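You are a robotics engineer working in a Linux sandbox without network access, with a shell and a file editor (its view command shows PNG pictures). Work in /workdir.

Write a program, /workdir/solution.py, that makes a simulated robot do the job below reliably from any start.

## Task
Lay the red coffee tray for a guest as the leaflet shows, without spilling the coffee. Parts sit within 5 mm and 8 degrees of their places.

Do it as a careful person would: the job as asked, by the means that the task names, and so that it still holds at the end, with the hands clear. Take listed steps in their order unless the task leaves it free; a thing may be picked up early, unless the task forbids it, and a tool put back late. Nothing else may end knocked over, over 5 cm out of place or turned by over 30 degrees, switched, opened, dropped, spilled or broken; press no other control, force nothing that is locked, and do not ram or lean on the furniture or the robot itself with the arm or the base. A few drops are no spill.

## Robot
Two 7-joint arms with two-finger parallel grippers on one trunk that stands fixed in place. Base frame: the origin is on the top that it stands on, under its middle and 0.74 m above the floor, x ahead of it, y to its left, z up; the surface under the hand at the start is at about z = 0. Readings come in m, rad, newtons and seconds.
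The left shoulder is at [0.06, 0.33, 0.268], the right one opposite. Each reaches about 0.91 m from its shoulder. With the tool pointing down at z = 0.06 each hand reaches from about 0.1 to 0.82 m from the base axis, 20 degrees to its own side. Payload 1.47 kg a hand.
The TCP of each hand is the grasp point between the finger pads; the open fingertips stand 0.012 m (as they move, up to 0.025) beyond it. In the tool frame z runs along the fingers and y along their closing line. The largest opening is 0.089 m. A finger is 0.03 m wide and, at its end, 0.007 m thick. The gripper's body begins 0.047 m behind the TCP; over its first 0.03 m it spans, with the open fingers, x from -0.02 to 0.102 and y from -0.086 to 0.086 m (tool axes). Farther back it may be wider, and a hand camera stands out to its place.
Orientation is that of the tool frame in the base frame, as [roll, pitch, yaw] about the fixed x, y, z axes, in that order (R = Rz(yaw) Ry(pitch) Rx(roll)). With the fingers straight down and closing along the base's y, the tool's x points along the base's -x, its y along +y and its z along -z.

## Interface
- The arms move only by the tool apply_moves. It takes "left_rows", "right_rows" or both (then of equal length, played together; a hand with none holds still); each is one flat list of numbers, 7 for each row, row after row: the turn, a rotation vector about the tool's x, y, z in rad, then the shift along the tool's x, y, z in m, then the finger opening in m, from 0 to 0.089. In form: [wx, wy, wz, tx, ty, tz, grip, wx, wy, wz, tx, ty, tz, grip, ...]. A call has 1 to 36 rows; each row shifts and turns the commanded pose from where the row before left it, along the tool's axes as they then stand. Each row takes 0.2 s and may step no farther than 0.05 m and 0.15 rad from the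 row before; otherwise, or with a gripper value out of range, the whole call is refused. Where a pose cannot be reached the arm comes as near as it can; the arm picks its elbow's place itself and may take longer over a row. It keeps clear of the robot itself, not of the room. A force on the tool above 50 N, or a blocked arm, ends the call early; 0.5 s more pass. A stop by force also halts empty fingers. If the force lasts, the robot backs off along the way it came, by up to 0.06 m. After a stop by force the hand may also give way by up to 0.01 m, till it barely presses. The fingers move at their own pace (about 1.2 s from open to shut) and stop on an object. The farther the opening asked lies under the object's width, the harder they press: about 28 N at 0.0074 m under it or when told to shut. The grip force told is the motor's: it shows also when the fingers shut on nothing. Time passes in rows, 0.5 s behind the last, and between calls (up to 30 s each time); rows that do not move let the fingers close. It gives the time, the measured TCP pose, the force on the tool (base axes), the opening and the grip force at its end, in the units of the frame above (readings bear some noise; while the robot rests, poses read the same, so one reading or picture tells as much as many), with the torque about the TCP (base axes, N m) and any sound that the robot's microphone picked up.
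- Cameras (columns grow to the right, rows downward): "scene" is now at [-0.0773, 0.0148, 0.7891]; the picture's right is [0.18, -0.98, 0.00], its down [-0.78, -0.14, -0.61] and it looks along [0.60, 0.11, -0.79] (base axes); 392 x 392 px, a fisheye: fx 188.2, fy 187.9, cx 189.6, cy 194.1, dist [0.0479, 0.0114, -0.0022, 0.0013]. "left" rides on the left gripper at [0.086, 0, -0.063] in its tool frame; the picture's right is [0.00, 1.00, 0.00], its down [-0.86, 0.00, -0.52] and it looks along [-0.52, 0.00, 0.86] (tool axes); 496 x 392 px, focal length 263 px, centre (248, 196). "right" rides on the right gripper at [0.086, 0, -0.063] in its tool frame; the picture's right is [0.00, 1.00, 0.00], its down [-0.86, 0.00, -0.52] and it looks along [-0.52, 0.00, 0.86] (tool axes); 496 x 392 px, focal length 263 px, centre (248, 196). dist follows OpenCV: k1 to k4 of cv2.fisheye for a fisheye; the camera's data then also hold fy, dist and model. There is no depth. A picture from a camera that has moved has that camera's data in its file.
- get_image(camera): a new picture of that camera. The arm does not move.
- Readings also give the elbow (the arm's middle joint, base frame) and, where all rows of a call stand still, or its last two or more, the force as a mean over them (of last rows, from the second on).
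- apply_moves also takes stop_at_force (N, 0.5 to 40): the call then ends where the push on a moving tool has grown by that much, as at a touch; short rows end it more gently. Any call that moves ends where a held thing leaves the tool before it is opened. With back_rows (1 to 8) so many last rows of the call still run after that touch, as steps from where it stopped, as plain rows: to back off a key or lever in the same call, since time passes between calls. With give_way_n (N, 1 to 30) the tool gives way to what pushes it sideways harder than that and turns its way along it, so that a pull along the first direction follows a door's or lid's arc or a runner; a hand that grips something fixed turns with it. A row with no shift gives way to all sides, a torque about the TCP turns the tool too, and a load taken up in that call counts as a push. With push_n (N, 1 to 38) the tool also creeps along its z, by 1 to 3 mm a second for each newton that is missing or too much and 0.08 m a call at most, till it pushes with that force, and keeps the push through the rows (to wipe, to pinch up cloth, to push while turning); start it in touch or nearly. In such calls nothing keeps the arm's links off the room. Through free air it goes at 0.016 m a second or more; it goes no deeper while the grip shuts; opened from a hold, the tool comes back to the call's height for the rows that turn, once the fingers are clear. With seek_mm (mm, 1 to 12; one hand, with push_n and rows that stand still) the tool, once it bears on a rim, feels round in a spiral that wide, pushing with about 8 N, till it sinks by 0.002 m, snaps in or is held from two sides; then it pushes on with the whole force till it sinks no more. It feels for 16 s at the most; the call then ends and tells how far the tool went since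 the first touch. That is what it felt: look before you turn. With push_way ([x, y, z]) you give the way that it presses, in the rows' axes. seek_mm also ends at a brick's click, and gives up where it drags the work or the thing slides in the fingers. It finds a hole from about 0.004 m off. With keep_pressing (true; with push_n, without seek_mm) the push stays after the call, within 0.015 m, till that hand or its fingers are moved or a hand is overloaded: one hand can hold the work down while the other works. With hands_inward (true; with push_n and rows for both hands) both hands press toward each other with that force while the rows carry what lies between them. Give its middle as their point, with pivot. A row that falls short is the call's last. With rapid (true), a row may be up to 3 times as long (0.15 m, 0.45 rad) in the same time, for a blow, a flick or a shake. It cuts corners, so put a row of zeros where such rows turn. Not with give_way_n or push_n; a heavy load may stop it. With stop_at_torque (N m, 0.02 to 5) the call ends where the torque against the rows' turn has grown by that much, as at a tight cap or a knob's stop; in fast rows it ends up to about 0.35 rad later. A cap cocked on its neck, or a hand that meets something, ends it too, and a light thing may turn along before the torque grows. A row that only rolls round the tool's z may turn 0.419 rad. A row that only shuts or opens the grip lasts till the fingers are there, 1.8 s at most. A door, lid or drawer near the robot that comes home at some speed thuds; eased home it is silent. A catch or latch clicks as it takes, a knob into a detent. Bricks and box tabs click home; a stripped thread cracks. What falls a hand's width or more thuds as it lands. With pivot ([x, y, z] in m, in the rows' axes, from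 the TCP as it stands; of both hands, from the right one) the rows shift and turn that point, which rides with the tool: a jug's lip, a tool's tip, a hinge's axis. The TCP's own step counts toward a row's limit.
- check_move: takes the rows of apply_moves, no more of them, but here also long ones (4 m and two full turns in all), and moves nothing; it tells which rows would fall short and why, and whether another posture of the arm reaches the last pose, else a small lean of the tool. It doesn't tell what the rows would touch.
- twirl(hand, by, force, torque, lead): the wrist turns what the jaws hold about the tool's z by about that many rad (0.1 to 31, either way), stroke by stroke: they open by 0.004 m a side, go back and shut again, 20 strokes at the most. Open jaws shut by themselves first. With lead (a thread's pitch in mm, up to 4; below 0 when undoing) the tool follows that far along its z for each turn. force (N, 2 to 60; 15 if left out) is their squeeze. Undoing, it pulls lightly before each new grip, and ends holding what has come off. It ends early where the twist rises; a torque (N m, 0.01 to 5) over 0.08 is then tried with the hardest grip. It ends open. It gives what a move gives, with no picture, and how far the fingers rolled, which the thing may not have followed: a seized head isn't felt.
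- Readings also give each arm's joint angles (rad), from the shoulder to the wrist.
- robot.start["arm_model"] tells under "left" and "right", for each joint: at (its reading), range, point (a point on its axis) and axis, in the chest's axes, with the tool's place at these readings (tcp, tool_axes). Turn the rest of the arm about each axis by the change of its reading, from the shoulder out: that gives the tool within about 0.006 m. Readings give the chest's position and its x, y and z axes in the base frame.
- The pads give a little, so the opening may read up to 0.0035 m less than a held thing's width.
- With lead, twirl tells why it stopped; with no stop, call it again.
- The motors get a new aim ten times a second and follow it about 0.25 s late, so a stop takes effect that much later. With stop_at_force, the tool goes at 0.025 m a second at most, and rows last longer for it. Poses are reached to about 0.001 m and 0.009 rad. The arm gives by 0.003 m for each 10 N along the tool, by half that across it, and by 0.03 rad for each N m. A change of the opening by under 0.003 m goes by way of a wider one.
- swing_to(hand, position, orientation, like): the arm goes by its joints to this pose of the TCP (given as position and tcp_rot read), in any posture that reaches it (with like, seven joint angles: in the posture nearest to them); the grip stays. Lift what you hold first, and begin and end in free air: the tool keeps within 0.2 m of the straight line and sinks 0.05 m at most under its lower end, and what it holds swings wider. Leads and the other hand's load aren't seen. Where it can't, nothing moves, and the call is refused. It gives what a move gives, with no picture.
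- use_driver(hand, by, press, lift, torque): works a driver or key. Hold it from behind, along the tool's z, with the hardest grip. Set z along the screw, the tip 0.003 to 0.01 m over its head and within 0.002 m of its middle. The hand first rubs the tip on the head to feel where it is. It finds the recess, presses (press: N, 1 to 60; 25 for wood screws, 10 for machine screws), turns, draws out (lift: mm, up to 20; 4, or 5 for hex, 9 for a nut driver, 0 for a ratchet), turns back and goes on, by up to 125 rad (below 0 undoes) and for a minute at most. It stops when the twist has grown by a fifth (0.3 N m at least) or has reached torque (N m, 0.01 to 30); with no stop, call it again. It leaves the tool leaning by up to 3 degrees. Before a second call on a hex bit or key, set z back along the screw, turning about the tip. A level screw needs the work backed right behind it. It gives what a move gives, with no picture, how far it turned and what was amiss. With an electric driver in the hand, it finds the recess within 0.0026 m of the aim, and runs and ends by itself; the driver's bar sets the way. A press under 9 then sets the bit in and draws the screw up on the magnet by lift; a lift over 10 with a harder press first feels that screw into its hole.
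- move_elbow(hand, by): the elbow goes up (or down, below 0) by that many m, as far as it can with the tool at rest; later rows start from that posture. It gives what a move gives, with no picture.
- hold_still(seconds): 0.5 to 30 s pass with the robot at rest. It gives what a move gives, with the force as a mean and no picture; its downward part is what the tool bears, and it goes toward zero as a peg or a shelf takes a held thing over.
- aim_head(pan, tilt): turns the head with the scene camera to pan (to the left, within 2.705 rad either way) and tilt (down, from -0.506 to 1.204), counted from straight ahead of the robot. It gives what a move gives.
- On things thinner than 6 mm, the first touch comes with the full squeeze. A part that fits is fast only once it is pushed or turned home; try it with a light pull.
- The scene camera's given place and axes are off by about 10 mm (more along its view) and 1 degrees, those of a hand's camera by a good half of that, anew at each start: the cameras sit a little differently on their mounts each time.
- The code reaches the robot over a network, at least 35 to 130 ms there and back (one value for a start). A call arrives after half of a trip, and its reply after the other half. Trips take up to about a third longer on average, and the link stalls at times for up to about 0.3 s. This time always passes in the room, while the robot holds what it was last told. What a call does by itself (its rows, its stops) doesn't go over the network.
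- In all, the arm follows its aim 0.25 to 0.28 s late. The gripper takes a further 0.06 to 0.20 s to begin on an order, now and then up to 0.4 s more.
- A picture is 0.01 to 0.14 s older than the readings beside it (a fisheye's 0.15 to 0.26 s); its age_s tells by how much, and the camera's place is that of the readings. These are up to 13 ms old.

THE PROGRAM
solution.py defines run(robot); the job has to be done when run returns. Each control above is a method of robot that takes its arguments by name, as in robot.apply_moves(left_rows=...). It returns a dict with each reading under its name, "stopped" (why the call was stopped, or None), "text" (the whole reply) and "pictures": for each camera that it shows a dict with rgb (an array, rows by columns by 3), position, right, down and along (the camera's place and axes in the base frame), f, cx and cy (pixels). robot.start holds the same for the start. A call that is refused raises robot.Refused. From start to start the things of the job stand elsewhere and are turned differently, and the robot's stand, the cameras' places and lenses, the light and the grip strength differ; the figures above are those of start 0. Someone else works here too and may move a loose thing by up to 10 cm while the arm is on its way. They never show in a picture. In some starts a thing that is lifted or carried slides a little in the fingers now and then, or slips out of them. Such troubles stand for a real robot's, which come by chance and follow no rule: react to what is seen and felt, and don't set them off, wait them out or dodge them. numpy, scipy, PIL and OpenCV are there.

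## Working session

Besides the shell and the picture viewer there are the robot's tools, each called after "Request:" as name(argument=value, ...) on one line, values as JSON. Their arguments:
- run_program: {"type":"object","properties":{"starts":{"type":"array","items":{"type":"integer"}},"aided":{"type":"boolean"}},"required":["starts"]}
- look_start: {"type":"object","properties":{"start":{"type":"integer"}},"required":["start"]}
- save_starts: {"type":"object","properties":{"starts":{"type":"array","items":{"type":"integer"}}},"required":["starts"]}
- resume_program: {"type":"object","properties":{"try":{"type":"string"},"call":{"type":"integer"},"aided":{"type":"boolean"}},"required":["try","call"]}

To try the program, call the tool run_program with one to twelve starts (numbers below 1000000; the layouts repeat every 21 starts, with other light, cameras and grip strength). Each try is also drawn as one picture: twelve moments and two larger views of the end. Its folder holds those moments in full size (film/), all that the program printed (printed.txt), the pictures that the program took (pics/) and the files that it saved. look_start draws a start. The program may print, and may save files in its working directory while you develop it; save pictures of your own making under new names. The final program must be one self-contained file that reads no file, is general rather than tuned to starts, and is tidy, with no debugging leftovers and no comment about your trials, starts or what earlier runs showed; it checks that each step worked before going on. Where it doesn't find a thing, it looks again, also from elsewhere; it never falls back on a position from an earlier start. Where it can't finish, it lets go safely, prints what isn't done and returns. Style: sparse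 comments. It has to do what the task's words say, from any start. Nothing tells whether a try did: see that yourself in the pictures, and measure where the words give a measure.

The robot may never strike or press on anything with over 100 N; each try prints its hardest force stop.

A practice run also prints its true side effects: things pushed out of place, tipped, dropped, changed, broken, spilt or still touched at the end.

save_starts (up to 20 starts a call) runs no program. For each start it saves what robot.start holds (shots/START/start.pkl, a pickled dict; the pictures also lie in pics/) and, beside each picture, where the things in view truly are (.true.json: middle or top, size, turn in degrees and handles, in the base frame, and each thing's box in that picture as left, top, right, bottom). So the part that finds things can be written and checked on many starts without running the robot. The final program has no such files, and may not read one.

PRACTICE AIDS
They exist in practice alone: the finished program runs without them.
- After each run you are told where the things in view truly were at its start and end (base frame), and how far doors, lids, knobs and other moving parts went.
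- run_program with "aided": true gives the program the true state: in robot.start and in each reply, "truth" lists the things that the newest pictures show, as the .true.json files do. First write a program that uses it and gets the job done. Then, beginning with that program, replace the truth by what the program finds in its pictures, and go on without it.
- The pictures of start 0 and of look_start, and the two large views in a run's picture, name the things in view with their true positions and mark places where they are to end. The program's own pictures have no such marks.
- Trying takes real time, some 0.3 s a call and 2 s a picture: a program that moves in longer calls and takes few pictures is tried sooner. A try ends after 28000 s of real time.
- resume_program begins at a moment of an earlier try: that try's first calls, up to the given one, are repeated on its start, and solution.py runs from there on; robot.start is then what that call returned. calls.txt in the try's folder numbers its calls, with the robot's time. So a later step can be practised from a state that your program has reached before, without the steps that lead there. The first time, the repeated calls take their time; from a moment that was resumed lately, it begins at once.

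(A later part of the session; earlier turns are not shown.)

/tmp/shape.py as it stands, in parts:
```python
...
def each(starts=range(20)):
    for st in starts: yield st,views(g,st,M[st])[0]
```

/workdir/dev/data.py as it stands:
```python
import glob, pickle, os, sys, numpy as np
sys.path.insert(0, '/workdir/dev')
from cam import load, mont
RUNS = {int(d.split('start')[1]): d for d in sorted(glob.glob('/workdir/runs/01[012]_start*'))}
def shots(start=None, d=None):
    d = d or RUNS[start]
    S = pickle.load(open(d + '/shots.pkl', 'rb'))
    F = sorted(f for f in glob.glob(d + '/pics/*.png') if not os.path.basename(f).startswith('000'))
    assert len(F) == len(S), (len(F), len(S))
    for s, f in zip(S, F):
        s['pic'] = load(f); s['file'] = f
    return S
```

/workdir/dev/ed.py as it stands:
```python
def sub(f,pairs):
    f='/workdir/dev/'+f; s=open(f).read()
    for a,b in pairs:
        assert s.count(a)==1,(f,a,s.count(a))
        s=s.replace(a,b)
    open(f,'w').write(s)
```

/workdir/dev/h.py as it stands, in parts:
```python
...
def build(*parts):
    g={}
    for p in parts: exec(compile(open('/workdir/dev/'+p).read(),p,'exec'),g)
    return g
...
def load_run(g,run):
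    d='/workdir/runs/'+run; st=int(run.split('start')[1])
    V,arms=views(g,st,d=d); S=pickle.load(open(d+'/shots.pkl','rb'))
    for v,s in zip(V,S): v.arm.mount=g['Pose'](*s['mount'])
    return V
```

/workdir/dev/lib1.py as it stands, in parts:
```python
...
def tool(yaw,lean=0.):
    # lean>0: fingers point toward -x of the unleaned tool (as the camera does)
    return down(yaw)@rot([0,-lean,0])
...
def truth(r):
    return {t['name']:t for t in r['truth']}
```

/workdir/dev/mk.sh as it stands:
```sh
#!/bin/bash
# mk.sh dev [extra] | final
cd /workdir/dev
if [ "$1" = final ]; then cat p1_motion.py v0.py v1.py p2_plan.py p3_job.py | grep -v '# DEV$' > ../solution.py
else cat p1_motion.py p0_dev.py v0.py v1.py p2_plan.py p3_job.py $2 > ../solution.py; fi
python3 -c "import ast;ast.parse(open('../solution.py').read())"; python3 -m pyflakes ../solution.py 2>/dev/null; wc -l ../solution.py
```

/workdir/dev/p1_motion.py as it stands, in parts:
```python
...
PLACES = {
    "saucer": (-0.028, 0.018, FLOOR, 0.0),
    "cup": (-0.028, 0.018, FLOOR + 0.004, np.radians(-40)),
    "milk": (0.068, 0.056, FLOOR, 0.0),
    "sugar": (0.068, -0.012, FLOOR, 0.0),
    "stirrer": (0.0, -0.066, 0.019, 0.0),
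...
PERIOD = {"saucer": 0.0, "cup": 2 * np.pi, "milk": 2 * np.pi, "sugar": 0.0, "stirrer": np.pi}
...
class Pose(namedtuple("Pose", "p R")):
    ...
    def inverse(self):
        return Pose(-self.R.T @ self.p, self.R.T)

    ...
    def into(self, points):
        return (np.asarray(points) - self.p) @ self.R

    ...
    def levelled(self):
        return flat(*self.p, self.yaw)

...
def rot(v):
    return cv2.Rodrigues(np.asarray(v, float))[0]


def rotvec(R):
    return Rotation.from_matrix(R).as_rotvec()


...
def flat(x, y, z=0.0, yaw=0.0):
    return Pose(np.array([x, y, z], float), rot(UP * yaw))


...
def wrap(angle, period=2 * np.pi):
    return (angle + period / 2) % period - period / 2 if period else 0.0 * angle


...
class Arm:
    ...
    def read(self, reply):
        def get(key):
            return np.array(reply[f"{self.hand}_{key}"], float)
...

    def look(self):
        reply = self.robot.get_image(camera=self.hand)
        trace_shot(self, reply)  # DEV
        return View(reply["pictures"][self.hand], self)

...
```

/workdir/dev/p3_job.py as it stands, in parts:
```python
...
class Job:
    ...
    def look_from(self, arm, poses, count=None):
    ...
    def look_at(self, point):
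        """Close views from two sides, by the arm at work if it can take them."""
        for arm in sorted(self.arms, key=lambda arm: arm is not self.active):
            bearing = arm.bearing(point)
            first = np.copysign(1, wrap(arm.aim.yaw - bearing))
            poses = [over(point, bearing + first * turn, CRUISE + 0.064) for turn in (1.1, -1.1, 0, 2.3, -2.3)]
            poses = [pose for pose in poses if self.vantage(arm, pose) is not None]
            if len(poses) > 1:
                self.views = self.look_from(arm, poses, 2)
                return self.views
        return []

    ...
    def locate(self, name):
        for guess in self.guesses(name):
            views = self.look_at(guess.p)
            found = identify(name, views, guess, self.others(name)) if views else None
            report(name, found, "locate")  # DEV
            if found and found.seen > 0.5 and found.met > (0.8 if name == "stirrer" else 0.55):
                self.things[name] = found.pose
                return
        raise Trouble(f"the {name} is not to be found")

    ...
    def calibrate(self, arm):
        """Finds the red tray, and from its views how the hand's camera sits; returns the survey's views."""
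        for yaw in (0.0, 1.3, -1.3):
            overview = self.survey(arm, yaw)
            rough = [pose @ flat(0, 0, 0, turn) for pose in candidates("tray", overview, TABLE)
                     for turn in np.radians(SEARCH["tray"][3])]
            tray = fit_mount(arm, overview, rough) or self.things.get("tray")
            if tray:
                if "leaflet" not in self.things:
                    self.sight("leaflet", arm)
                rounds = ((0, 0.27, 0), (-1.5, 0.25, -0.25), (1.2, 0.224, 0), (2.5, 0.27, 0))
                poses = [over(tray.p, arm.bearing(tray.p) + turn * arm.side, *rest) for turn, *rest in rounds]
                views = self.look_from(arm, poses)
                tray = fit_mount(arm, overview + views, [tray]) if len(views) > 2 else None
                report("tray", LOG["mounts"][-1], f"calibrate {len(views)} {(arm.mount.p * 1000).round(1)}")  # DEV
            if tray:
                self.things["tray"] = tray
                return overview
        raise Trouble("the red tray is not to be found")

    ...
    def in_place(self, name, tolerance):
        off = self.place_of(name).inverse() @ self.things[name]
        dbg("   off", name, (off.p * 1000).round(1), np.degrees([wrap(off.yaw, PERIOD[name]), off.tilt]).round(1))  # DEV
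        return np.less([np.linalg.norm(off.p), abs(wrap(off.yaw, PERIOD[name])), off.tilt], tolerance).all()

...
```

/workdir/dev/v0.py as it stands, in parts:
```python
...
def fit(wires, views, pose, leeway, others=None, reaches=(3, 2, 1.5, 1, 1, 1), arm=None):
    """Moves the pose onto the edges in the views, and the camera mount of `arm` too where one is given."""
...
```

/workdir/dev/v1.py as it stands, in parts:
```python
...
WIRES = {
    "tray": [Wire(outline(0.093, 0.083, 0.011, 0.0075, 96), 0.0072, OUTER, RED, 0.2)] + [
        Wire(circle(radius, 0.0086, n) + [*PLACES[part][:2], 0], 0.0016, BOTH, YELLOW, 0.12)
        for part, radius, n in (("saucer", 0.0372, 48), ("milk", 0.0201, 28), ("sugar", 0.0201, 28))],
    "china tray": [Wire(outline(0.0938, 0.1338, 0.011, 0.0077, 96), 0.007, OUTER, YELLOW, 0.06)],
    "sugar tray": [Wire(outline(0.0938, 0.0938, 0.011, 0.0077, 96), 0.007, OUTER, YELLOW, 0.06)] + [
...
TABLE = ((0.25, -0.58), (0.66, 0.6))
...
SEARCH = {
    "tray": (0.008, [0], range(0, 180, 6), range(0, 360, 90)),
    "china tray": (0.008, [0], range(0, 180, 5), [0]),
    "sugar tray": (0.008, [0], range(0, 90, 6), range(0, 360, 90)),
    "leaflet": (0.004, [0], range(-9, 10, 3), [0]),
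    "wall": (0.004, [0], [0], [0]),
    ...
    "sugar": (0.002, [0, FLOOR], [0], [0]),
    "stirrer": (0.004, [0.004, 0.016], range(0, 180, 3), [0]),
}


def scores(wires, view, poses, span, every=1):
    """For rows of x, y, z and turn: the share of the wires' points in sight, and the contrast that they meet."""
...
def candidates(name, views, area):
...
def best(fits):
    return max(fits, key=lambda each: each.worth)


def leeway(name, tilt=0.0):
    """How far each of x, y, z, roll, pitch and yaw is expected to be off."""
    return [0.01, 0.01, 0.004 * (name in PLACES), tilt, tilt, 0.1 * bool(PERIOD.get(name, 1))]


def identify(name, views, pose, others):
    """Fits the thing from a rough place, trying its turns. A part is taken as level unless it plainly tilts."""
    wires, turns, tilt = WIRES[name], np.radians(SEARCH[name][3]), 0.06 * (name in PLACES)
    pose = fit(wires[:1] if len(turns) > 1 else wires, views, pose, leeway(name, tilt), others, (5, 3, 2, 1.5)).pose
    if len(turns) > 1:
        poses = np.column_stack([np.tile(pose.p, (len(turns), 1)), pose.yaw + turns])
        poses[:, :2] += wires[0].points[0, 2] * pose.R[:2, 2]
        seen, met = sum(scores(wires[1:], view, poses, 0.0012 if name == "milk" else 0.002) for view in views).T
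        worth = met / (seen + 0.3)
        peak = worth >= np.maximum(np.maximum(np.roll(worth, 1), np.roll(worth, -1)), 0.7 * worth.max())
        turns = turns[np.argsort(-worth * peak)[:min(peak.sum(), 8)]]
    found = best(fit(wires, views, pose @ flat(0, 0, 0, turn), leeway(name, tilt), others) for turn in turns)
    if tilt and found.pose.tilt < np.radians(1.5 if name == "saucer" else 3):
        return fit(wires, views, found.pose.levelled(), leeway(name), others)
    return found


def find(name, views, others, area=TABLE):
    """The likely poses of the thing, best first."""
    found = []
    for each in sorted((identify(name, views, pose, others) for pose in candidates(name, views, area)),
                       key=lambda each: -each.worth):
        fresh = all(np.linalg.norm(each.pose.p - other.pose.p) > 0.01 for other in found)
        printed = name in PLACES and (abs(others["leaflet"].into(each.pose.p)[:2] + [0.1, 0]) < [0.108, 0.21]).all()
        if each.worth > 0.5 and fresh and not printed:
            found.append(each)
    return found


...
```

```bash
cd /workdir && cat > /tmp/t9.py <<'E'
import sys,glob; sys.path.insert(0,'/workdir/dev')
from h import *
g=build('p1_motion.py'); Pose,rot,rotvec=g['Pose'],g['rot'],g['rotvec']
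import data,cam
def eye(c): return Pose(c['position'],rot(rotvec(np.column_stack([c[k] for k in ('right','down','along')]))))
np.set_printoptions(precision=2,suppress=True,linewidth=200)
for run,rng in (('019_start26',range(43,55)),('019_start37',range(46,60))):
    S=data.shots(0,'/workdir/runs/'+run); h='left'
    idx=[i for i,s in enumerate(S) if s['hand']==h]
    P=np.array([(lambda r:np.r_[r.p,rotvec(r.R)])(Pose(S[i]['p'],S[i]['R']).inverse()@eye(S[i]['pic'])) for i in idx]).mean(0); given=Pose(P[:3],rot(P[3:]))
    print(run,given.p*1000)
    for i in rng:
        A=Pose(S[i]['p'],S[i]['R']); B=eye(S[i]['pic'])@given.inverse()
        print(i,S[i]['tag'][:20],'A',(A.p*1000).round(1),'B',(B.p*1000).round(1),'d',(B.p-A.p)*1000,np.degrees(rotvec(B.R@A.R.T)))
E
python3 /tmp/t9.py; grep "l swing" runs/019_start26/log.txt | tail -22 | head -8 | cut -c1-150
```

```text
019_start26 [ 86.04  -0.27 -62.87]
43 stirrer look_from<lo A [558.9 234.  160.5] B [557.9 234.7 161.3] d [-1.    0.72  0.84] [0.2  0.22 0.36]
44 stirrer look_from<lo A [555.9 217.1 160.6] B [555.7 217.8 160.5] d [-0.2   0.74 -0.06] [ 0.05  0.08 -0.02]
45 stirrer pick<shift<l A [566.1 224.3  57.8] B [566.1 225.3  57.2] d [ 0.04  1.03 -0.57] [0.07 0.15 0.  ]
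46 stirrer carry<shift< A [535.7 -70.9 120.5] B [535.7 -70.5 120.5] d [0.03 0.37 0.02] [0.03 0.06 0.02]
47 stirrer look_from<lo A [527.  -69.8 161. ] B [526.2 -69.2 161.2] d [-0.76  0.6   0.23] [ 0.02  0.14 -0.1 ]
48 stirrer look_from<lo A [537.3 -57.1 161.1] B [536.6 -56.4 160.8] d [-0.68  0.73 -0.34] [-0.02  0.17  0.01]
49 stirrer look_from<lo A [538.2 -57.4 161.1] B [537.4 -57.  160.9] d [-0.79  0.42 -0.18] [-0.04  0.21 -0.  ]
50 stirrer look_from<lo A [527.5 -70.7 160.7] B [527.8 -70.  160.7] d [ 0.25  0.7  -0.04] [ 0.07  0.11 -0.02]
51 stirrer look_from<lo A [543.8 -70.6 160.7] B [544.  -69.6 160.9] d [0.25 0.96 0.23] [ 0.05  0.02 -0.04]
52 stirrer look_from<lo A [554.1 -57.1 160.9] B [553.8 -56.6 160.8] d [-0.3   0.52 -0.07] [0.01 0.16 0.05]
53 stirrer look_from<lo A [581.1 -57.1 161. ] B [580.4 -56.6 160.5] d [-0.71  0.54 -0.47] [ 0.01  0.17 -0.03]
54 stirrer look_from<lo A [571.2 -70.  160.9] B [571.3 -69.6 160.9] d [ 0.05  0.44 -0.03] [ 0.09  0.07 -0.04]
019_start37 [ 85.9   -0.21 -62.88]
46 stirrer look_from<lo A [515.6 236.6 160.4] B [515.9 238.  160. ] d [ 0.25  1.43 -0.43] [ 0.23 -0.13 -0.04]
47 stirrer look_from<lo A [518.7 254.1 160.3] B [518.1 254.2 160.5] d [-0.56  0.06  0.17] [ 0.01  0.09 -0.  ]
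48 stirrer look_from<lo A [519.1 239.5 160.8] B [518.4 239.6 161.4] d [-0.73  0.07  0.65] [ 0.09 -0.01  0.05]
49 stirrer look_from<lo A [515.9 223.4 161. ] B [515.6 224.2 160.9] d [-0.31  0.78 -0.08] [0.09 0.01 0.01]
50 stirrer look_from<lo A [515.6 237.3 160.8] B [515.8 238.5 160.4] d [ 0.24  1.16 -0.42] [ 0.11 -0.01  0.02]
51 stirrer look_from<lo A [518.5 254.  161.2] B [518.1 254.4 161.3] d [-0.41  0.38  0.11] [0.1  0.05 0.01]
52 stirrer pick<shift<l A [526.2 244.7  59.2] B [525.9 245.2  59.3] d [-0.32  0.54  0.05] [0.13 0.05 0.04]
53 stirrer carry<shift< A [534.3 -45.5  64.9] B [533.8 -45.   64.7] d [-0.49  0.51 -0.17] [ 0.07 -0.01  0.01]
54 stirrer look_from<lo A [523.8 -52.7 161.2] B [523.4 -52.2 160.8] d [-0.37  0.51 -0.39] [ 0.09  0.04 -0.02]
55 stirrer look_from<lo A [534.3 -40.1 160.8] B [533.9 -39.6 160.8] d [-0.37  0.52 -0.01] [0.02 0.07 0.05]
56 inspect look_from<lo A [504.8 -98.  161.3] B [502.8 -99.  161. ] d [-1.98 -0.97 -0.33] [-0.05  0.1  -0.19]
57 inspect look_from<lo A [ 492.5 -110.2  160.7] B [ 492.4 -109.5  160.4] d [-0.11  0.68 -0.3 ] [ 0.06 -0.06 -0.01]
58 inspect look_from<lo A [ 508.3 -140.   160.8] B [ 508.2 -139.2  160.2] d [-0.1   0.76 -0.6 ] [ 0.14 -0.04  0.06]
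59 inspect look_from<lo A [ 520.1 -127.3  161.1] B [ 519.1 -126.8  161.2] d [-0.98  0.51  0.07] [ 0.08  0.12 -0.01]
 309.5 l swing<travel<look_from                 p[ 0.527  -0.0698  0.161 ] e[0.1 0.  0. ] q[ 0.71  0.55  0.    1.49 -0.    1.11  1.12] F[0.4 0.3 0.4] 
 312.9 l swing<travel<look_from                 p[ 0.5373 -0.0571  0.1611] e[-0.2  0.   0.1] q[ 0.65  0.55  0.04  1.48 -0.02  1.11 -1.1 ] F[ 0.5  0.3 
 317.9 l swing<travel<look_from                 p[ 0.5382 -0.0574  0.1611] e[-0.2  0.1  0.1] q[ 0.65  0.55  0.04  1.48 -0.02  1.11 -1.1 ] F[ 1.   0.6 
 321.3 l swing<travel<look_from                 p[ 0.5275 -0.0707  0.1607] e[-0.3 -0.5 -0.3] q[ 0.72  0.55 -0.01  1.48  0.    1.11  1.11] F[-1.  0.  0
 322.4 l swing<travel<look_from                 p[ 0.5438 -0.0706  0.1607] e[-0.4 -0.7 -0.3] q[ 0.7   0.6  -0.02  1.4   0.01  1.14  1.11] F[-0.5 -0.1 
 325.9 l swing<travel<look_from                 p[ 0.5541 -0.0571  0.1609] e[-0.5 -0.1 -0.1] q[ 0.63  0.6   0.04  1.4  -0.02  1.14 -1.1 ] F[ 0.5  0.  
 327.0 l swing<travel<look_from                 p[ 0.5811 -0.0571  0.161 ] e[ 0.1 -0.6  0. ] q[ 0.61  0.69  0.04  1.26 -0.02  1.2  -1.1 ] F[0.1 0.1 0.
 330.5 l swing<travel<look_from                 p[ 0.5712 -0.07    0.1609] e[ 0.2 -0.4 -0.1] q[ 0.68  0.68 -0.03  1.26  0.02  1.19  1.1 ] F[ 0.1 -0.6 
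```

```bash
cd /workdir && cat > /tmp/e.py <<'E'
import sys; sys.path.insert(0,'/workdir/dev')
from ed import sub
s=open('/workdir/dev/v1.py').read()
a=s.index('def identify('); b=s.index('def find(')
s=s[:a]+'''def variants(name):
    """The steps that leave a thing's first wire much the same: its turns, or shifts along the stirrer."""
    if name == "stirrer":
        return [flat(x, 0) for x in np.arange(-0.07, 0.071, 0.002)]
    return [flat(0, 0, 0, turn) for turn in np.radians(SEARCH[name][3])]


def identify(name, views, pose, others):
    """Fits the thing from a rough place, trying its variants. A part is taken as level unless it plainly tilts."""
    wires, steps, tilt = WIRES[name], variants(name), 0.06 * (name in PLACES)
    pose = fit(wires[:1] if len(steps) > 1 else wires, views, pose, leeway(name, tilt), others, (5, 3, 2, 1.5)).pose
    poses = [pose @ step for step in steps]
    if len(poses) > 1:
        rows = np.array([[*each.p, each.yaw] for each in poses])
        rows[:, :2] += wires[0].points[0, 2] * pose.R[:2, 2]
        telling, span = wires if name == "stirrer" else wires[1:], 0.0012 if name == "milk" else 0.002
        seen, met = sum(scores(telling, view, rows, span) for view in views).T
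        worth = met / (seen + 0.3)
        peak = worth >= np.maximum(np.maximum(np.roll(worth, 1), np.roll(worth, -1)), 0.7 * worth.max())
        poses = [poses[i] for i in np.argsort(-worth * peak)[:min(peak.sum(), 8)]]
    found = best(fit(wires, views, each, leeway(name, tilt), others) for each in poses)
    if tilt and found.pose.tilt < np.radians(LEVEL[name]):
        return fit(wires, views, found.pose.levelled(), leeway(name), others)
    return found


'''+s[b:]
open('/workdir/dev/v1.py','w').write(s)
sub('v1.py',[('''    "stirrer": (0.004, [0.004, 0.016], range(0, 180, 3), [0]),
}
''','''    "stirrer": (0.004, [0.004, 0.016], range(0, 180, 3), [0]),
}
# Tilt in degrees that the pictures cannot tell from level.
LEVEL = {"saucer": 1.5, "cup": 3, "milk": 4.5, "sugar": 4.5, "stirrer": 3}
''')])
sub('p1_motion.py',[('''    def look(self):
''','''    def look(self):
        self.read(self.robot.hold_still(seconds=0.6))
''')])
sub('p3_job.py',[
('''"""Close views from two sides, by''','''"""Close views from three sides, by'''),
('''for turn in (1.1, -1.1, 0, 2.3, -2.3)]''','''for turn in (1.1, 0, -1.1, -2.3, 2.3)]'''),
('''self.look_from(arm, poses, 2)''','''self.look_from(arm, poses, 3)'''),
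('''found.met > (0.8 if name == "stirrer" else 0.55):''','''found.met > {"stirrer": 0.65, "tray": 0.45}.get(name, 0.5):'''),
('''            rough = [pose @ flat(0, 0, 0, turn) for pose in candidates("tray", overview, TABLE)
                     for turn in np.radians(SEARCH["tray"][3])]
''','''            rough = [pose @ step for pose in candidates("tray", overview, TABLE) for step in variants("tray")]
'''),
('''        return np.less([np.linalg.norm(off.p), abs(wrap(off.yaw, PERIOD[name])), off.tilt], tolerance).all()''',
'''        misses = np.linalg.norm(off.p * [1, 1, 0.7]), abs(wrap(off.yaw, PERIOD[name])), off.tilt
        return np.less(misses, tolerance).all()'''),
])
E
python3 /tmp/e.py && cat > /tmp/t10.py <<'E'
import sys,glob,time; sys.path.insert(0,'/workdir/dev')
from h import *
g=build('p1_motion.py','p0_dev.py','v0.py','v1.py'); 
globals().update({k:g[k] for k in ('Pose','flat','rot','rotvec','fit','WIRES','UP','identify','scores','leeway','line')})
rng=np.random.default_rng(1); ok=[];bad=[]; t0=time.time()
for d in sorted(glob.glob('/workdir/runs/01[89]_start*')):
    run=d.split('/')[-1]; V=load_run(g,run); i=0
    while i<len(V)-1:
        a,b=V[i:i+2]; i+=1
        if 'look_at' in a.tag and a.tag==b.tag and a.tag.split()[0] in('stirrer','inspect'):
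            i+=1; t=b.truth['stirrer']; oth={k:p for k,p in b.truth.items() if k!='stirrer'}
            if np.hypot(*(a.tool.p-t.p)[:2])>0.12: continue
            for x in (0,0.017,-0.021,0.045):
                f=identify('stirrer',[a,b],t@flat(x,rng.normal(0,0.001),rng.normal(0,0.002)),oth); e=t.into(f.pose.p)*1000
                (ok if np.linalg.norm(e)<3.5 else bad).append(f.met)
                if np.linalg.norm(e)>=3.5 or f.met<0.72: print(run,i-2,x,e.round(1),round(f.met,2),round(f.seen,2))
print(len(ok),np.sort(ok)[:10],len(bad),time.time()-t0)
E
python3 /tmp/t10.py | tail -30
```

```text
019_start26 51 0.045 [ 0.2 -1.8  6.8] 0.63 1.0
019_start26 63 0 [-1.2 -1.8  7.5] 0.7 1.0
019_start26 71 0.045 [46.2 -1.4  6.2] 0.56 1.0
019_start36 52 0 [-2.8  0.   5.4] 0.76 1.0
019_start36 52 0.017 [-11.1  -0.    5.6] 0.78 1.0
019_start36 52 -0.021 [-11.2  -0.    5.5] 0.79 1.0
019_start36 52 0.045 [-11.2  -0.    5.5] 0.77 1.0
019_start37 46 0.017 [ 0.1 -0.3  5. ] 0.89 1.0
019_start37 46 -0.021 [ 0.  -0.3  5. ] 0.89 1.0
019_start37 46 0.045 [ 0.1 -0.3  5. ] 0.89 1.0
234 [0.7411 0.75   0.75   0.7589 0.7589 0.7589 0.7589 0.7589 0.7589 0.7589] 10 51.13506579399109
```

```bash
cd /workdir && cat > /tmp/e.py <<'E'
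import sys; sys.path.insert(0,'/workdir/dev')
from ed import sub
sub('v1.py',[('''    return [0.01, 0.01, 0.004 * (name in PLACES), tilt, tilt, 0.1 * bool(PERIOD.get(name, 1))]''',
'''    height = 0.001 if name == "stirrer" else 0.004 * (name in PLACES)
    return [0.01, 0.01, height, tilt, tilt, 0.1 * bool(PERIOD.get(name, 1))]'''),
('''(0.004, [0.004, 0.016], range''','''(0.004, [0.003, 0.018], range''')])
E
python3 /tmp/e.py && python3 /tmp/t10.py | tail -30; dev/mk.sh dev; grep "^plan\|   off " runs/019_start29/log.txt | cut -c1-120;  grep "^plan\|   off " runs/019_start37/log.txt | cut -c1-120 | head -8
```

```text
019_start26 51 0.045 [ 0.1 -1.7  6.4] 0.63 1.0
019_start26 63 0 [-1.2 -1.8  7.5] 0.69 1.0
019_start26 71 0.045 [ 0.4 -1.6  6.8] 0.59 1.0
019_start36 52 0 [-0.5 -0.3  1.6] 0.69 1.0
019_start36 52 0.017 [-2.7  0.   5.3] 0.76 1.0
019_start36 58 -0.021 [ 0.2 -0.5 -0.9] 0.71 0.93
240 [0.6902 0.7143 0.7232 0.725  0.7414 0.75   0.75   0.7589 0.7589 0.7589] 4 58.645407915115356
1205 ../solution.py
   off saucer [342.2  -5.5  -0.6] [0. 0.]
plan saucer right 349 0.9 [0.943 0.    0.063] [ 0.6   0.53 -0.1   2.04 -0.84  1.08  0.94] [-0.012  0.07   0.029]
   off saucer [-1.1  0.6 -0.4] [0. 0.]
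   off cup [270.5  58.4  -4.3] [-125.9    0. ]
plan cup left 28 1.07 [2.197 0.    0.04 ] [ 1.02  0.78  0.    1.39 -0.    0.96 -0.23] [0.    0.    0.055]
   off cup [-0.1 -0.2  1.9] [-0.6  0. ]
   off milk [-361.7 -223.3   -4.8] [-99.5   0. ]
plan milk left 35 0.61 [0.   0.   0.03] [ 1.3  -1.13 -1.39  2.91 -1.28  1.18  0.96] [0.    0.    0.045]
plan milk right 71 1.08 [ 1.737 -0.2    0.035] [0.96 0.44 0.   2.02 0.   0.68 1.05] [0.    0.    0.045]
   off milk [-176.4 -179.3   -3.9] [-98.3   0. ]
plan milk right 70 1.08 [ 1.715 -0.2    0.035] [0.96 0.44 0.   2.02 0.   0.68 1.03] [0.    0.    0.045]
   off milk [-0.5  1.2 -0.8] [-0.5  0. ]
   off sugar [-204.3  130.9   -4.9] [0. 0.]
plan sugar left 180 0.92 [-0.805  0.1    0.07 ] [ 0.6   0.61 -0.31  1.81  0.25  0.76 -0.54] [0.    0.    0.036]
   off sugar [-1.4 -0.1 -0.1] [0. 0.]
   off stirrer [-271.1  104.9    0.7] [-4.2  0. ]
plan stirrer left 40 1.01 [-3.069 -0.2    0.044] [ 0.6   0.45 -0.51  2.08  0.3   0.91  1.47] [ 0.    -0.004  0.02 ]
   off stirrer [0.3 0.2 0.9] [0.1 0. ]
   off saucer [-0.9  0.6  0.2] [0. 0.]
   off cup [ 0.  -0.3  1.9] [-0.6  0. ]
   off milk [-0.6  0.9  1.3] [-0.1  0. ]
   off sugar [-1.6  0.2  0.8] [0. 0.]
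   off stirrer [0.1 0.8 1.1] [0.1 0. ]
   off saucer [-132.8  204.6   -0.2] [-0.  0.]
plan saucer right 300 1.0 [0.553 0.    0.063] [-2.   -0.67  2.31  2.18 -0.49  0.73  0.62] [-0.012  0.07   0.029]
   off saucer [0.1 1.3 0.1] [-0.  0.]
   off cup [-133.5  204.3   -3.1] [167.6   0. ]
plan cup right 14 0.98 [3.358 0.    0.04 ] [-1.2  -0.45  1.29  2.73  0.73  0.68  0.84] [0.    0.    0.055]
   off cup [-1.3  0.8  1.8] [6. 0.]
plan cup left 28 1.19 [-0.104  0.     0.042] [ 0.8   0.8  -0.    1.34  0.    1.   -0.28] [0.    0.    0.055]
   off cup [-0.4  0.7  1.3] [1.1 0. ]
```

Request:
run_program(starts=[26,37,44,45,51,53,55,56,60,61,52,54], aided=true)

```text
start 26: the simulator could not run this start; take another

start 37: the simulator could not run this start; take another

start 44: the simulator could not run this start; take another

start 45: the simulator could not run this start; take another

start 51: the simulator could not run this start; take another

start 53: the simulator could not run this start; take another

start 55: the simulator could not run this start; take another

start 56: the simulator could not run this start; take another

start 60: the simulator could not run this start; take another

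start 61: the simulator could not run this start; take another

start 52: the simulator could not run this start; take another

start 54: the simulator could not run this start; take another
```

```bash
cd /workdir; ls -d runs/02* 2>/dev/null; ls runs/020_start26 2>/dev/null; df -h /workdir /tmp | cat; free -m; du -sh runs; python3 -c "import solution; print('imports fine')"; ps aux --sort=-%mem | head -5 | cut -c1-160
```

```text
Filesystem      Size  Used Avail Use% Mounted on
/dev/vda        252G  1.8G   80G   3% /
/dev/vda        252G  1.8G   80G   3% /
               total        used        free      shared  buff/cache   available
Mem:            3984         349        3362          13         495        3634
Swap:              0           0           0
355M	runs
imports fine
USER       PID %CPU %MEM    VSZ   RSS TTY      STAT START   TIME COMMAND
root         1  0.5  0.3  65416 13204 ?        S<Ll 12:22   0:16 /process_api --firecracker-init --addr 0.0.0.0:2024 --max-ws-buffer-size 32768 --block-local-co
agent      714  0.0  0.1   5788  4832 ?        Ss   12:22   0:00 bash /dev/fd/3
agent     2339  0.0  0.1   7112  4212 ?        R    13:15   0:00 ps aux --sort=-%mem
```

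Request:
run_program(starts=[26], aided=true)

```text
start 26: the program ran to its end; ended at 373 s after 254 calls; force stops 0; side effects: none; picture: runs/021_start26/film.png
truly, at the start (base frame, m): coffee tray middle [0.534, 0.0, 0.013], turned 1.0 degrees; guest saucer middle [0.536, -0.291, 0.015], turned -167.0 degrees; guest cup middle [0.398, -0.221, 0.039], turned -91.0 degrees; little milk pot middle [0.307, 0.219, 0.024], turned -51.0 degrees; little sugar pot middle [0.59, 0.364, 0.017], turned -76.0 degrees; birch stirrer middle [0.562, 0.224, 0.02], turned 90.0 degrees; china tray middle [0.468, -0.249, 0.006], turned 93.0 degrees; sugar tray middle [0.507, 0.224, 0.013], turned 90.0 degrees; coffee service leaflet middle [0.188, -0.035, 0.133], turned 92.0 degrees
truly, at the end (base frame, m): coffee tray middle [0.534, 0.0, 0.013], turned 1.0 degrees; guest saucer middle [0.506, 0.017, 0.015], turned -125.0 degrees; guest cup middle [0.516, 0.009, 0.044], turned -39.0 degrees; little milk pot middle [0.601, 0.057, 0.029], turned 1.0 degrees; little sugar pot middle [0.603, -0.012, 0.022], turned -135.0 degrees; birch stirrer middle [0.536, -0.066, 0.02], turned 1.0 degrees; china tray middle [0.467, -0.249, 0.006], turned 93.0 degrees; sugar tray middle [0.507, 0.224, 0.013], turned 90.0 degrees
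The tray is laid.
```

```bash
cd /workdir && ls dev runs | head -80 && wc -l dev/*.py solution.py && cat dev/mk.sh
```

```text
dev:
cam.py
data.py
ed.py
h.py
kin.py
lib0.py
lib1.py
m_left.png
m_right.png
m_scene.png
mk.sh
mont.py
mounts.pkl
old
p0_dev.py
p1_motion.py
p2_plan.py
p3_job.py
p3_job_aided.py
show.sh
stats.py
sumr.py
v.png
v0.py
v1.py
v2.png
x_wall.py

runs:
002_start1
003_start0
004_start0
004_start1
004_start2
004_start3
004_start4
004_start5
005_start0
006_start0
007_start0
008_start0
009_start0
010_start0
011_start1
011_start2
011_start3
011_start4
011_start5
011_start6
011_start7
011_start8
012_start10
012_start11
012_start12
012_start13
012_start14
012_start15
012_start16
012_start17
012_start18
012_start19
012_start9
014_start14
015_start14
016_start11
016_start13
016_start18
016_start2
016_start3
016_start7
016_start9
017_start0
017_start1
017_start10
017_start12
017_start13
017_start14
017_start16
017_start17
    33 dev/cam.py
    12 dev/data.py
     6 dev/ed.py
    46 dev/h.py
    17 dev/kin.py
    27 dev/lib0.py
    73 dev/lib1.py
    19 dev/mont.py
    47 dev/p0_dev.py
   341 dev/p1_motion.py
   140 dev/p2_plan.py
   373 dev/p3_job.py
   234 dev/p3_job_aided.py
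    13 dev/stats.py
    36 dev/sumr.py
   131 dev/v0.py
   173 dev/v1.py
    11 dev/x_wall.py
  1205 solution.py
  2937 total
#!/bin/bash
# mk.sh dev [extra] | final
cd /workdir/dev
if [ "$1" = final ]; then cat p1_motion.py v0.py v1.py p2_plan.py p3_job.py | grep -v '# DEV$' > ../solution.py
else cat p1_motion.py p0_dev.py v0.py v1.py p2_plan.py p3_job.py $2 > ../solution.py; fi
python3 -c "import ast;ast.parse(open('../solution.py').read())"; python3 -m pyflakes ../solution.py 2>/dev/null; wc -l ../solution.py
```

```bash
cd /workdir && cat dev/p3_job.py
```

```text
# ---------------------------------------------------------------- the job

CRUISE = 0.16
# The area in which to search, and the tool's x, y, z, yaw and lean for each look.
SIGHTS = {
    "wall": (((0.0, -0.86), (0.001, -0.4)),
             ((0.5, -0.15, 0.3, 1.57, 0.2), (0.52, -0.2, 0.3, 1.57, 0.0), (0.55, -0.12, 0.3, 1.57, 0.3))),
    "leaflet": (((0.2, -0.14), (0.36, 0.14)),
                ((0.43, 0.08, 0.24, 0.0, 0.45), (0.47, 0.16, 0.24, 0.0, 0.45), (0.47, 0.0, 0.24, -0.3, 0.45))),
}
# Distance, turn and tilt by which a part may miss its place.
SNUG, ALLOWED = (0.0033, np.radians(5), np.radians(1)), (0.0046, np.radians(7), np.radians(7))


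def over(point, yaw, height, lean=0.0):
    """The tool pose that puts the camera this high over the point, with the point clear of the fingers."""
    R = pointing_down(yaw, lean)
    camera = point * [1, 1, 0] + height * (UP + flat(0, 0, 0, yaw).R[:, 0] * np.tan(0.33 + lean))
    return Pose(camera - R @ [0.086, 0, -0.063], R)


class Job:
    def __init__(self, robot):
        self.arms = [Arm(robot, "left"), Arm(robot, "right")]
        self.active = self.arms[0]
        self.parked = set()
        self.things, self.homes = {"wall": flat(0, -0.43)}, {}
        self.views, self.sightings = [], {}
        self.laid = set()

    def others(self, name):
        return {key: pose for key, pose in self.things.items() if key != name}

    # Getting about

    def travel(self, arm, pose, joints=None):
        """To the pose by the joints, high enough to pass over everything."""
        joints = arm.posture(pose, self.things)[0] if joints is None else joints
        ways = []
        for height in (CRUISE, 0.24, 0.32) if joints is not None else ():
            start, end = (p.at_height(max(p.p[2], height)) for p in (arm.aim, pose))
            q0, q1 = arm.solve(start, arm.joints), arm.solve(end, joints)
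            if q0 is not None and q1 is not None:
                between = np.linspace(q0, q1, 20)
                space = gap(hand_shape(OPEN), [arm.forward(q)[2] for q in between], self.things) - 0.02
                ways.append((min(0.0, space, *(arm.ease(q, self.things) for q in between)), start, end, q1))
        if not ways:
            raise Halt(f"the {arm.hand} arm cannot reach {pose.p.round(2)}")
        space, start, end, q1 = max(ways, key=lambda way: way[0])
        space < 0 and dbg("tight travel", arm.hand, round(space, 3), pose.p)  # DEV
        self.parked.discard(arm)
        if start.p[2] > arm.aim.p[2] + 0.003:
            arm.move(start)
        arm.swing(end, q1)
        if end.p[2] > pose.p[2] + 0.003:
            arm.move(pose)

    def berth(self, arm):
        return np.array([0.51, max(0.47 * arm.side, self.things["wall"].p[1] + 0.15), 0.3])

    def park(self, arm):
        if arm not in self.parked:
            self.travel(arm, Pose(self.berth(arm), pointing_down(0)))
            self.parked.add(arm)

    def use(self, arm):
        for other in self.arms:
            if other is not arm:
                self.park(other)
        self.active = arm

    # Looking

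    def vantage(self, arm, pose):
        """Joints for a look from this pose, or None where hand or arm have no room."""
        joints, ease = arm.posture(pose, self.things)
        return joints if ease > 0.005 and gap(hand_shape(OPEN), [pose], self.things) > 0.02 else None

    def look_from(self, arm, poses, count=None):
        views = []
        for pose in poses:
            joints = self.vantage(arm, pose) if len(views) != count else None
            if joints is not None:
                self.use(arm)
                self.travel(arm, pose, joints)
                views.append(arm.look())
        return views

    def survey(self, arm, yaw):
        stops = self.things["wall"].p[1] + np.array([0.88, 0.62] if arm.side > 0 else [0.25, 0.48])
        return self.look_from(arm, [over(np.array([0.5, y, 0]), yaw * arm.side, 0.38, -0.36) for y in stops])

    def look_at(self, point):
        """Close views from three sides, by the arm at work if it can take them."""
        for arm in sorted(self.arms, key=lambda arm: arm is not self.active):
            bearing = arm.bearing(point)
            first = np.copysign(1, wrap(arm.aim.yaw - bearing))
            poses = [over(point, bearing + first * turn, CRUISE + 0.064) for turn in (1.1, 0, -1.1, -2.3, 2.3)]
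            poses = [pose for pose in poses if self.vantage(arm, pose) is not None]
            if len(poses) > 1:
                self.views = self.look_from(arm, poses, 3)
                return self.views
        return []

    def guesses(self, name):
        """Where the thing may be: as last known, in the latest views, then in new surveys from other sides."""
        if name in self.things:
            yield self.things[name]
        for yaw in (None, 0.0, 1.3, -1.3):
            if yaw is not None:
                self.views = [view for arm in sorted(self.arms, key=lambda arm: arm is not self.active)
                              for view in self.survey(arm, yaw)]
            for found in find(name, self.views, self.others(name))[:3]:
                yield found.pose

    def locate(self, name):
        for guess in self.guesses(name):
            views = self.look_at(guess.p)
            found = identify(name, views, guess, self.others(name)) if views else None
            report(name, found, "locate")  # DEV
            if found and found.seen > 0.5 and found.met > {"stirrer": 0.65, "tray": 0.45}.get(name, 0.5):
                self.things[name] = found.pose
                return
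        raise Trouble(f"the {name} is not to be found")

    def still_there(self, name, views, within, others=None):
        """False where the views show that the thing is not where it is believed to be."""
        pose = self.things[name]
        found = fit(WIRES[name], views, pose, leeway(name), others or self.others(name), (3, 2, 1.5, 1))
        report(name, found, "still")  # DEV
        if found.seen < (0.12 if name == "tray" else 0.6):
            return True
        return found.met > (0.65 if name == "stirrer" else 0.28) and np.linalg.norm(found.pose.p - pose.p) < within

    def review(self, name):
        """Follows a nudge of the tray, and finds anew what has been moved around the part."""
        views, centre = self.views, self.things[name].p
        tray = fit(WIRES["tray"], views, self.things["tray"], leeway("tray"), self.others("tray"))
        if tray.seen > 0.5 and tray.met > 0.6:
            self.things["tray"] = tray.pose
        for other, pose in self.others(name).items():
            near = np.linalg.norm(pose.p - centre) < 0.2 and other in ("tray", *PLACES)
            if near and not self.still_there(other, views, 0.003 if other == "tray" else 0.006):
                self.locate(other)

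    def sight(self, name, arm):
        area, stops = SIGHTS[name]
        for *place, yaw, lean in stops:
            self.sightings[name] = self.look_from(arm, [Pose(np.array(place), pointing_down(yaw, lean))])
            for found in find(name, self.sightings[name], {}, area):
                report(name, found, "read")  # DEV
                self.things[name] = found.pose
                return
        raise Trouble(f"the {name} is not to be found")

    def calibrate(self, arm):
        """Finds the red tray, and from its views how the hand's camera sits; returns the survey's views."""
        for yaw in (0.0, 1.3, -1.3):
            overview = self.survey(arm, yaw)
            rough = [pose @ step for pose in candidates("tray", overview, TABLE) for step in variants("tray")]
            tray = fit_mount(arm, overview, rough) or self.things.get("tray")
            if tray:
                if "leaflet" not in self.things:
                    self.sight("leaflet", arm)
                rounds = ((0, 0.27, 0), (-1.5, 0.25, -0.25), (1.2, 0.224, 0), (2.5, 0.27, 0))
                poses = [over(tray.p, arm.bearing(tray.p) + turn * arm.side, *rest) for turn, *rest in rounds]
                views = self.look_from(arm, poses)
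                tray = fit_mount(arm, overview + views, [tray]) if len(views) > 2 else None
                report("tray", LOG["mounts"][-1], f"calibrate {len(views)} {(arm.mount.p * 1000).round(1)}")  # DEV
            if tray:
                self.things["tray"] = tray
                return overview
        raise Trouble("the red tray is not to be found")

    def get_bearings(self):
        left, right = self.arms
        self.sight("wall", right)
        left.bound = self.berth(right)[1] + 0.2
        overview = []
        for arm, name in ((left, "leaflet"), (right, "wall")):
            overview += self.calibrate(arm)
            self.things[name] = fit(WIRES[name], self.sightings[name], self.things[name], [0.02, 0.02, 0, 0, 0, 0.1],
                                    None, (8, 5, 3, 2, 1.5, 1)).pose
            report(name, Fit(self.things[name], 0, 0), "again")  # DEV
        for name in ("cup", "saucer", "sugar tray", "china tray", "milk", "sugar", "stirrer"):
            if name == "stirrer" and "sugar tray" in self.things:
                self.things[name] = self.things["sugar tray"] @ flat(0, RESTS["sugar tray"], PLACES[name][2])
                continue
            for found in find(name, overview, self.others(name))[:1]:
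                report(name, found, "survey")  # DEV
                self.things[name] = found.pose
        for name in PLACES:
            if name not in self.things:
                self.locate(name)
        self.homes = dict(self.things)

    # Handling

    def pick(self, name, plan, last_look):
        """Grips the part; returns its pose in the tool's frame."""
        arm, jaws = plan.arm, JAWS[name]
        grip = self.things[name] @ plan.grasp
        start = backed_off(name, grip)
        near = start.shifted(UP * (overlap(name) + 0.012))
        self.use(arm)
        self.travel(arm, start.shifted(UP * 0.1), arm.solve(start.shifted(UP * 0.1), plan.joints))
        arm.grip = jaws.wide
        arm.move(near)
        arm.set_grip(jaws.wide)
        bias = arm.settle(near)
        if last_look and not self.still_there(name, [arm.look()], 0.003 if name == "cup" else 0.005):
            raise Halt("it is no longer where it was")
        for pose in [start, grip] if name == "saucer" else [grip]:
            if arm.feel(pose.shifted(bias), 6, 0.004) and np.linalg.norm(arm.pose.p - pose.p) > 0.004:
                raise Halt("the fingers met something")
        arm.set_grip(0.0)
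        if abs(arm.width - jaws.held) > 0.0035:
            raise Halt("the fingers did not close on it")
        held, measured = plan.grasp.inverse(), arm.pose.into(self.things[name].p)
        return Pose(measured if name == "saucer" else np.array([measured[0], held.p[1], measured[2]]), held.R)

    def carry(self, name, plan, held):
        arm, grasp = plan.arm, held.inverse()
        arm.move(plan.route([0])[0] @ grasp, 0.012)
        arm.follow(lambda shares: [pose @ grasp for pose in plan.route(shares)], 0.022 if name == "cup" else 0.028)
        if abs(arm.width - JAWS[name].held) > 0.004:
            raise Slip("it is no longer between the fingers")
        view = arm.look()
        if not self.still_there("tray", [view], 0.004, {**self.others("tray"), name: arm.pose @ held}):
            raise Halt("the tray is no longer where it was")
        return saucer_slide(view) if name == "saucer" else 0.0

    def put(self, name, arm, end, held, slide=0.0):
        """Lowers the part until it stands. The saucer lands with its far side first and is then levelled."""
        place = end @ held.inverse()
        low = place.shifted(UP * (0.013 if name == "stirrer" else 0.02))
        if name == "saucer":
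            out = unit(place.R[:, 2] * [1, 1, 0])
            place = place.shifted((0.0015 - slide) * out)
            low = place.shifted(0.03 * UP + slide * (1.25 * out + 2.2 * UP))
        arm.move(low, 0.012)
        bias = arm.settle(low, held.p)
        force, beyond = {"saucer": (9, 0.0), "cup": (5, 0.008), "stirrer": (3, -0.0005)}.get(name, (3, 0.008))
        arm.feel(place.shifted(bias - UP * beyond), force, 0.003 if name == "saucer" else 0.0015)

    def withdraw(self, name, arm):
        if arm.grip == 0 and arm.width > 0.002:
            arm.set_grip(max(JAWS[name].loose, min(arm.width + 0.008, OPEN)))
        if name == "saucer":
            arm.move(backed_off(name, arm.aim), 0.006)
        arm.move(arm.aim.shifted(UP * (overlap(name) + 0.014)), 0.01)
        if arm.aim.p[2] < 0.13:
            arm.move(arm.aim.at_height(0.13))
        arm.grip = OPEN
        arm.move(arm.aim.at_height(max(CRUISE, arm.aim.p[2])))
        arm.set_grip(OPEN)

    def put_back(self, name, plan, held):
        """Returns the part along its route; where that is barred too, sets it down on the spot."""
        arm, grasp = plan.arm, held.inverse()
        shares = np.linspace(0, 1, 50)
        gone = shares[np.argmin([np.linalg.norm((pose @ grasp).p - arm.pose.p) for pose in plan.route(shares)])]
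        try:
            arm.move(plan.route([gone])[0] @ grasp, 0.012)
            arm.follow(lambda shares: [pose @ grasp for pose in plan.route(gone * (1 - shares))], 0.022)
            self.put(name, arm, self.things[name], held)
        except Slip:
            pass
        except Halt:
            arm.feel(arm.aim.shifted(-UP * (arm.pose @ held).p[2]), 5)

    def shift(self, name, goal, last_look=True):
        """One try at taking the part to the goal; afterwards its pose is a guess."""
        route = (name, self.arms, self.things[name], goal, self.others(name))
        chosen = plan(*route) or plan_in_two(*route)
        if not chosen:
            raise Trouble(f"there is no way to carry the {name}")
        arm, held = chosen.arm, None
        try:
            held = self.pick(name, chosen, last_look)
            slide = self.carry(name, chosen, held)
            self.put(name, arm, chosen.end, held, slide)
            self.things[name] = chosen.end
        except Halt as why:
            print(f"{name}: {why}")
            if isinstance(why, Slip) and held:
                self.things[name] = flat(*((arm.pose @ held).p + self.things[name].p)[:2] / 2, FLOOR)
            elif held:
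                self.put_back(name, chosen, held)
        self.withdraw(name, arm)
        return held is not None

    def place_of(self, name):
        return self.things["tray"] @ flat(*PLACES[name])

    def in_place(self, name, tolerance):
        off = self.place_of(name).inverse() @ self.things[name]
        dbg("   off", name, (off.p * 1000).round(1), np.degrees([wrap(off.yaw, PERIOD[name]), off.tilt]).round(1))  # DEV
        misses = np.linalg.norm(off.p * [1, 1, 0.7]), abs(wrap(off.yaw, PERIOD[name])), off.tilt
        return np.less(misses, tolerance).all()

    def lay(self, name):
        LOG["now"] = name  # DEV
        self.laid.discard(name)
        gripped, before = True, None
        for attempt in range(9):
            self.locate(name)
            self.review(name)
            if self.in_place(name, SNUG if attempt < 4 else ALLOWED):
                self.laid.add(name)
                return
            if name == "saucer" and np.linalg.norm(self.things["cup"].p - self.things[name].p) < 0.04:
                self.laid.discard("cup")
                self.shift("cup", self.homes["cup"])
                self.locate("cup")
                continue
            goal = self.place_of(name)
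            if name == "cup":
                goal = goal.shifted((self.things["saucer"].p - goal.p) * [0.5, 0.5, 0])
            false_alarm = not gripped and np.linalg.norm(self.things[name].p - before) < 0.002
            before = self.things[name].p
            gripped = self.shift(name, goal, last_look=not false_alarm)
        raise Trouble(f"the {name} will not sit in its place")

    def inspect(self):
        """Looks the tray over, and strikes out what is not in its place."""
        LOG["now"] = "inspect"  # DEV
        self.locate("tray")
        views = self.views
        for name in PLACES:
            found = identify(name, views, self.things[name], self.others(name))
            report(name, found, "inspect")  # DEV
            if found.seen > 0.5 and found.met > 0.7:
                self.things[name] = found.pose
            else:
                self.locate(name)
            if not self.in_place(name, ALLOWED):
                self.laid.discard(name)

    def work(self):
        self.get_bearings()
        for _ in range(3):
            for name in PLACES:
                if name not in self.laid:
                    self.lay(name)
            self.inspect()
            if len(self.laid) == len(PLACES):
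                return

    def stand_clear(self):
        for arm in self.arms:
            try:
                if arm.grip == 0 and arm.width > 0.002:
                    arm.feel(arm.aim.at_height(0.025), 5)
                    arm.set_grip(min(arm.width + 0.012, OPEN))
                self.park(arm)
            except Halt as why:
                print(f"The {arm.hand} hand is not parked: {why}")


def run(robot):
    job = Job(robot)
    try:
        job.work()
    except Trouble as why:
        print(f"Stopped: {why}")
    finally:
        job.stand_clear()
        finish()  # DEV
    missing = [name for name in PLACES if name not in job.laid]
    print(f"Not laid: {', '.join(missing)}." if missing else "The tray is laid.")
```

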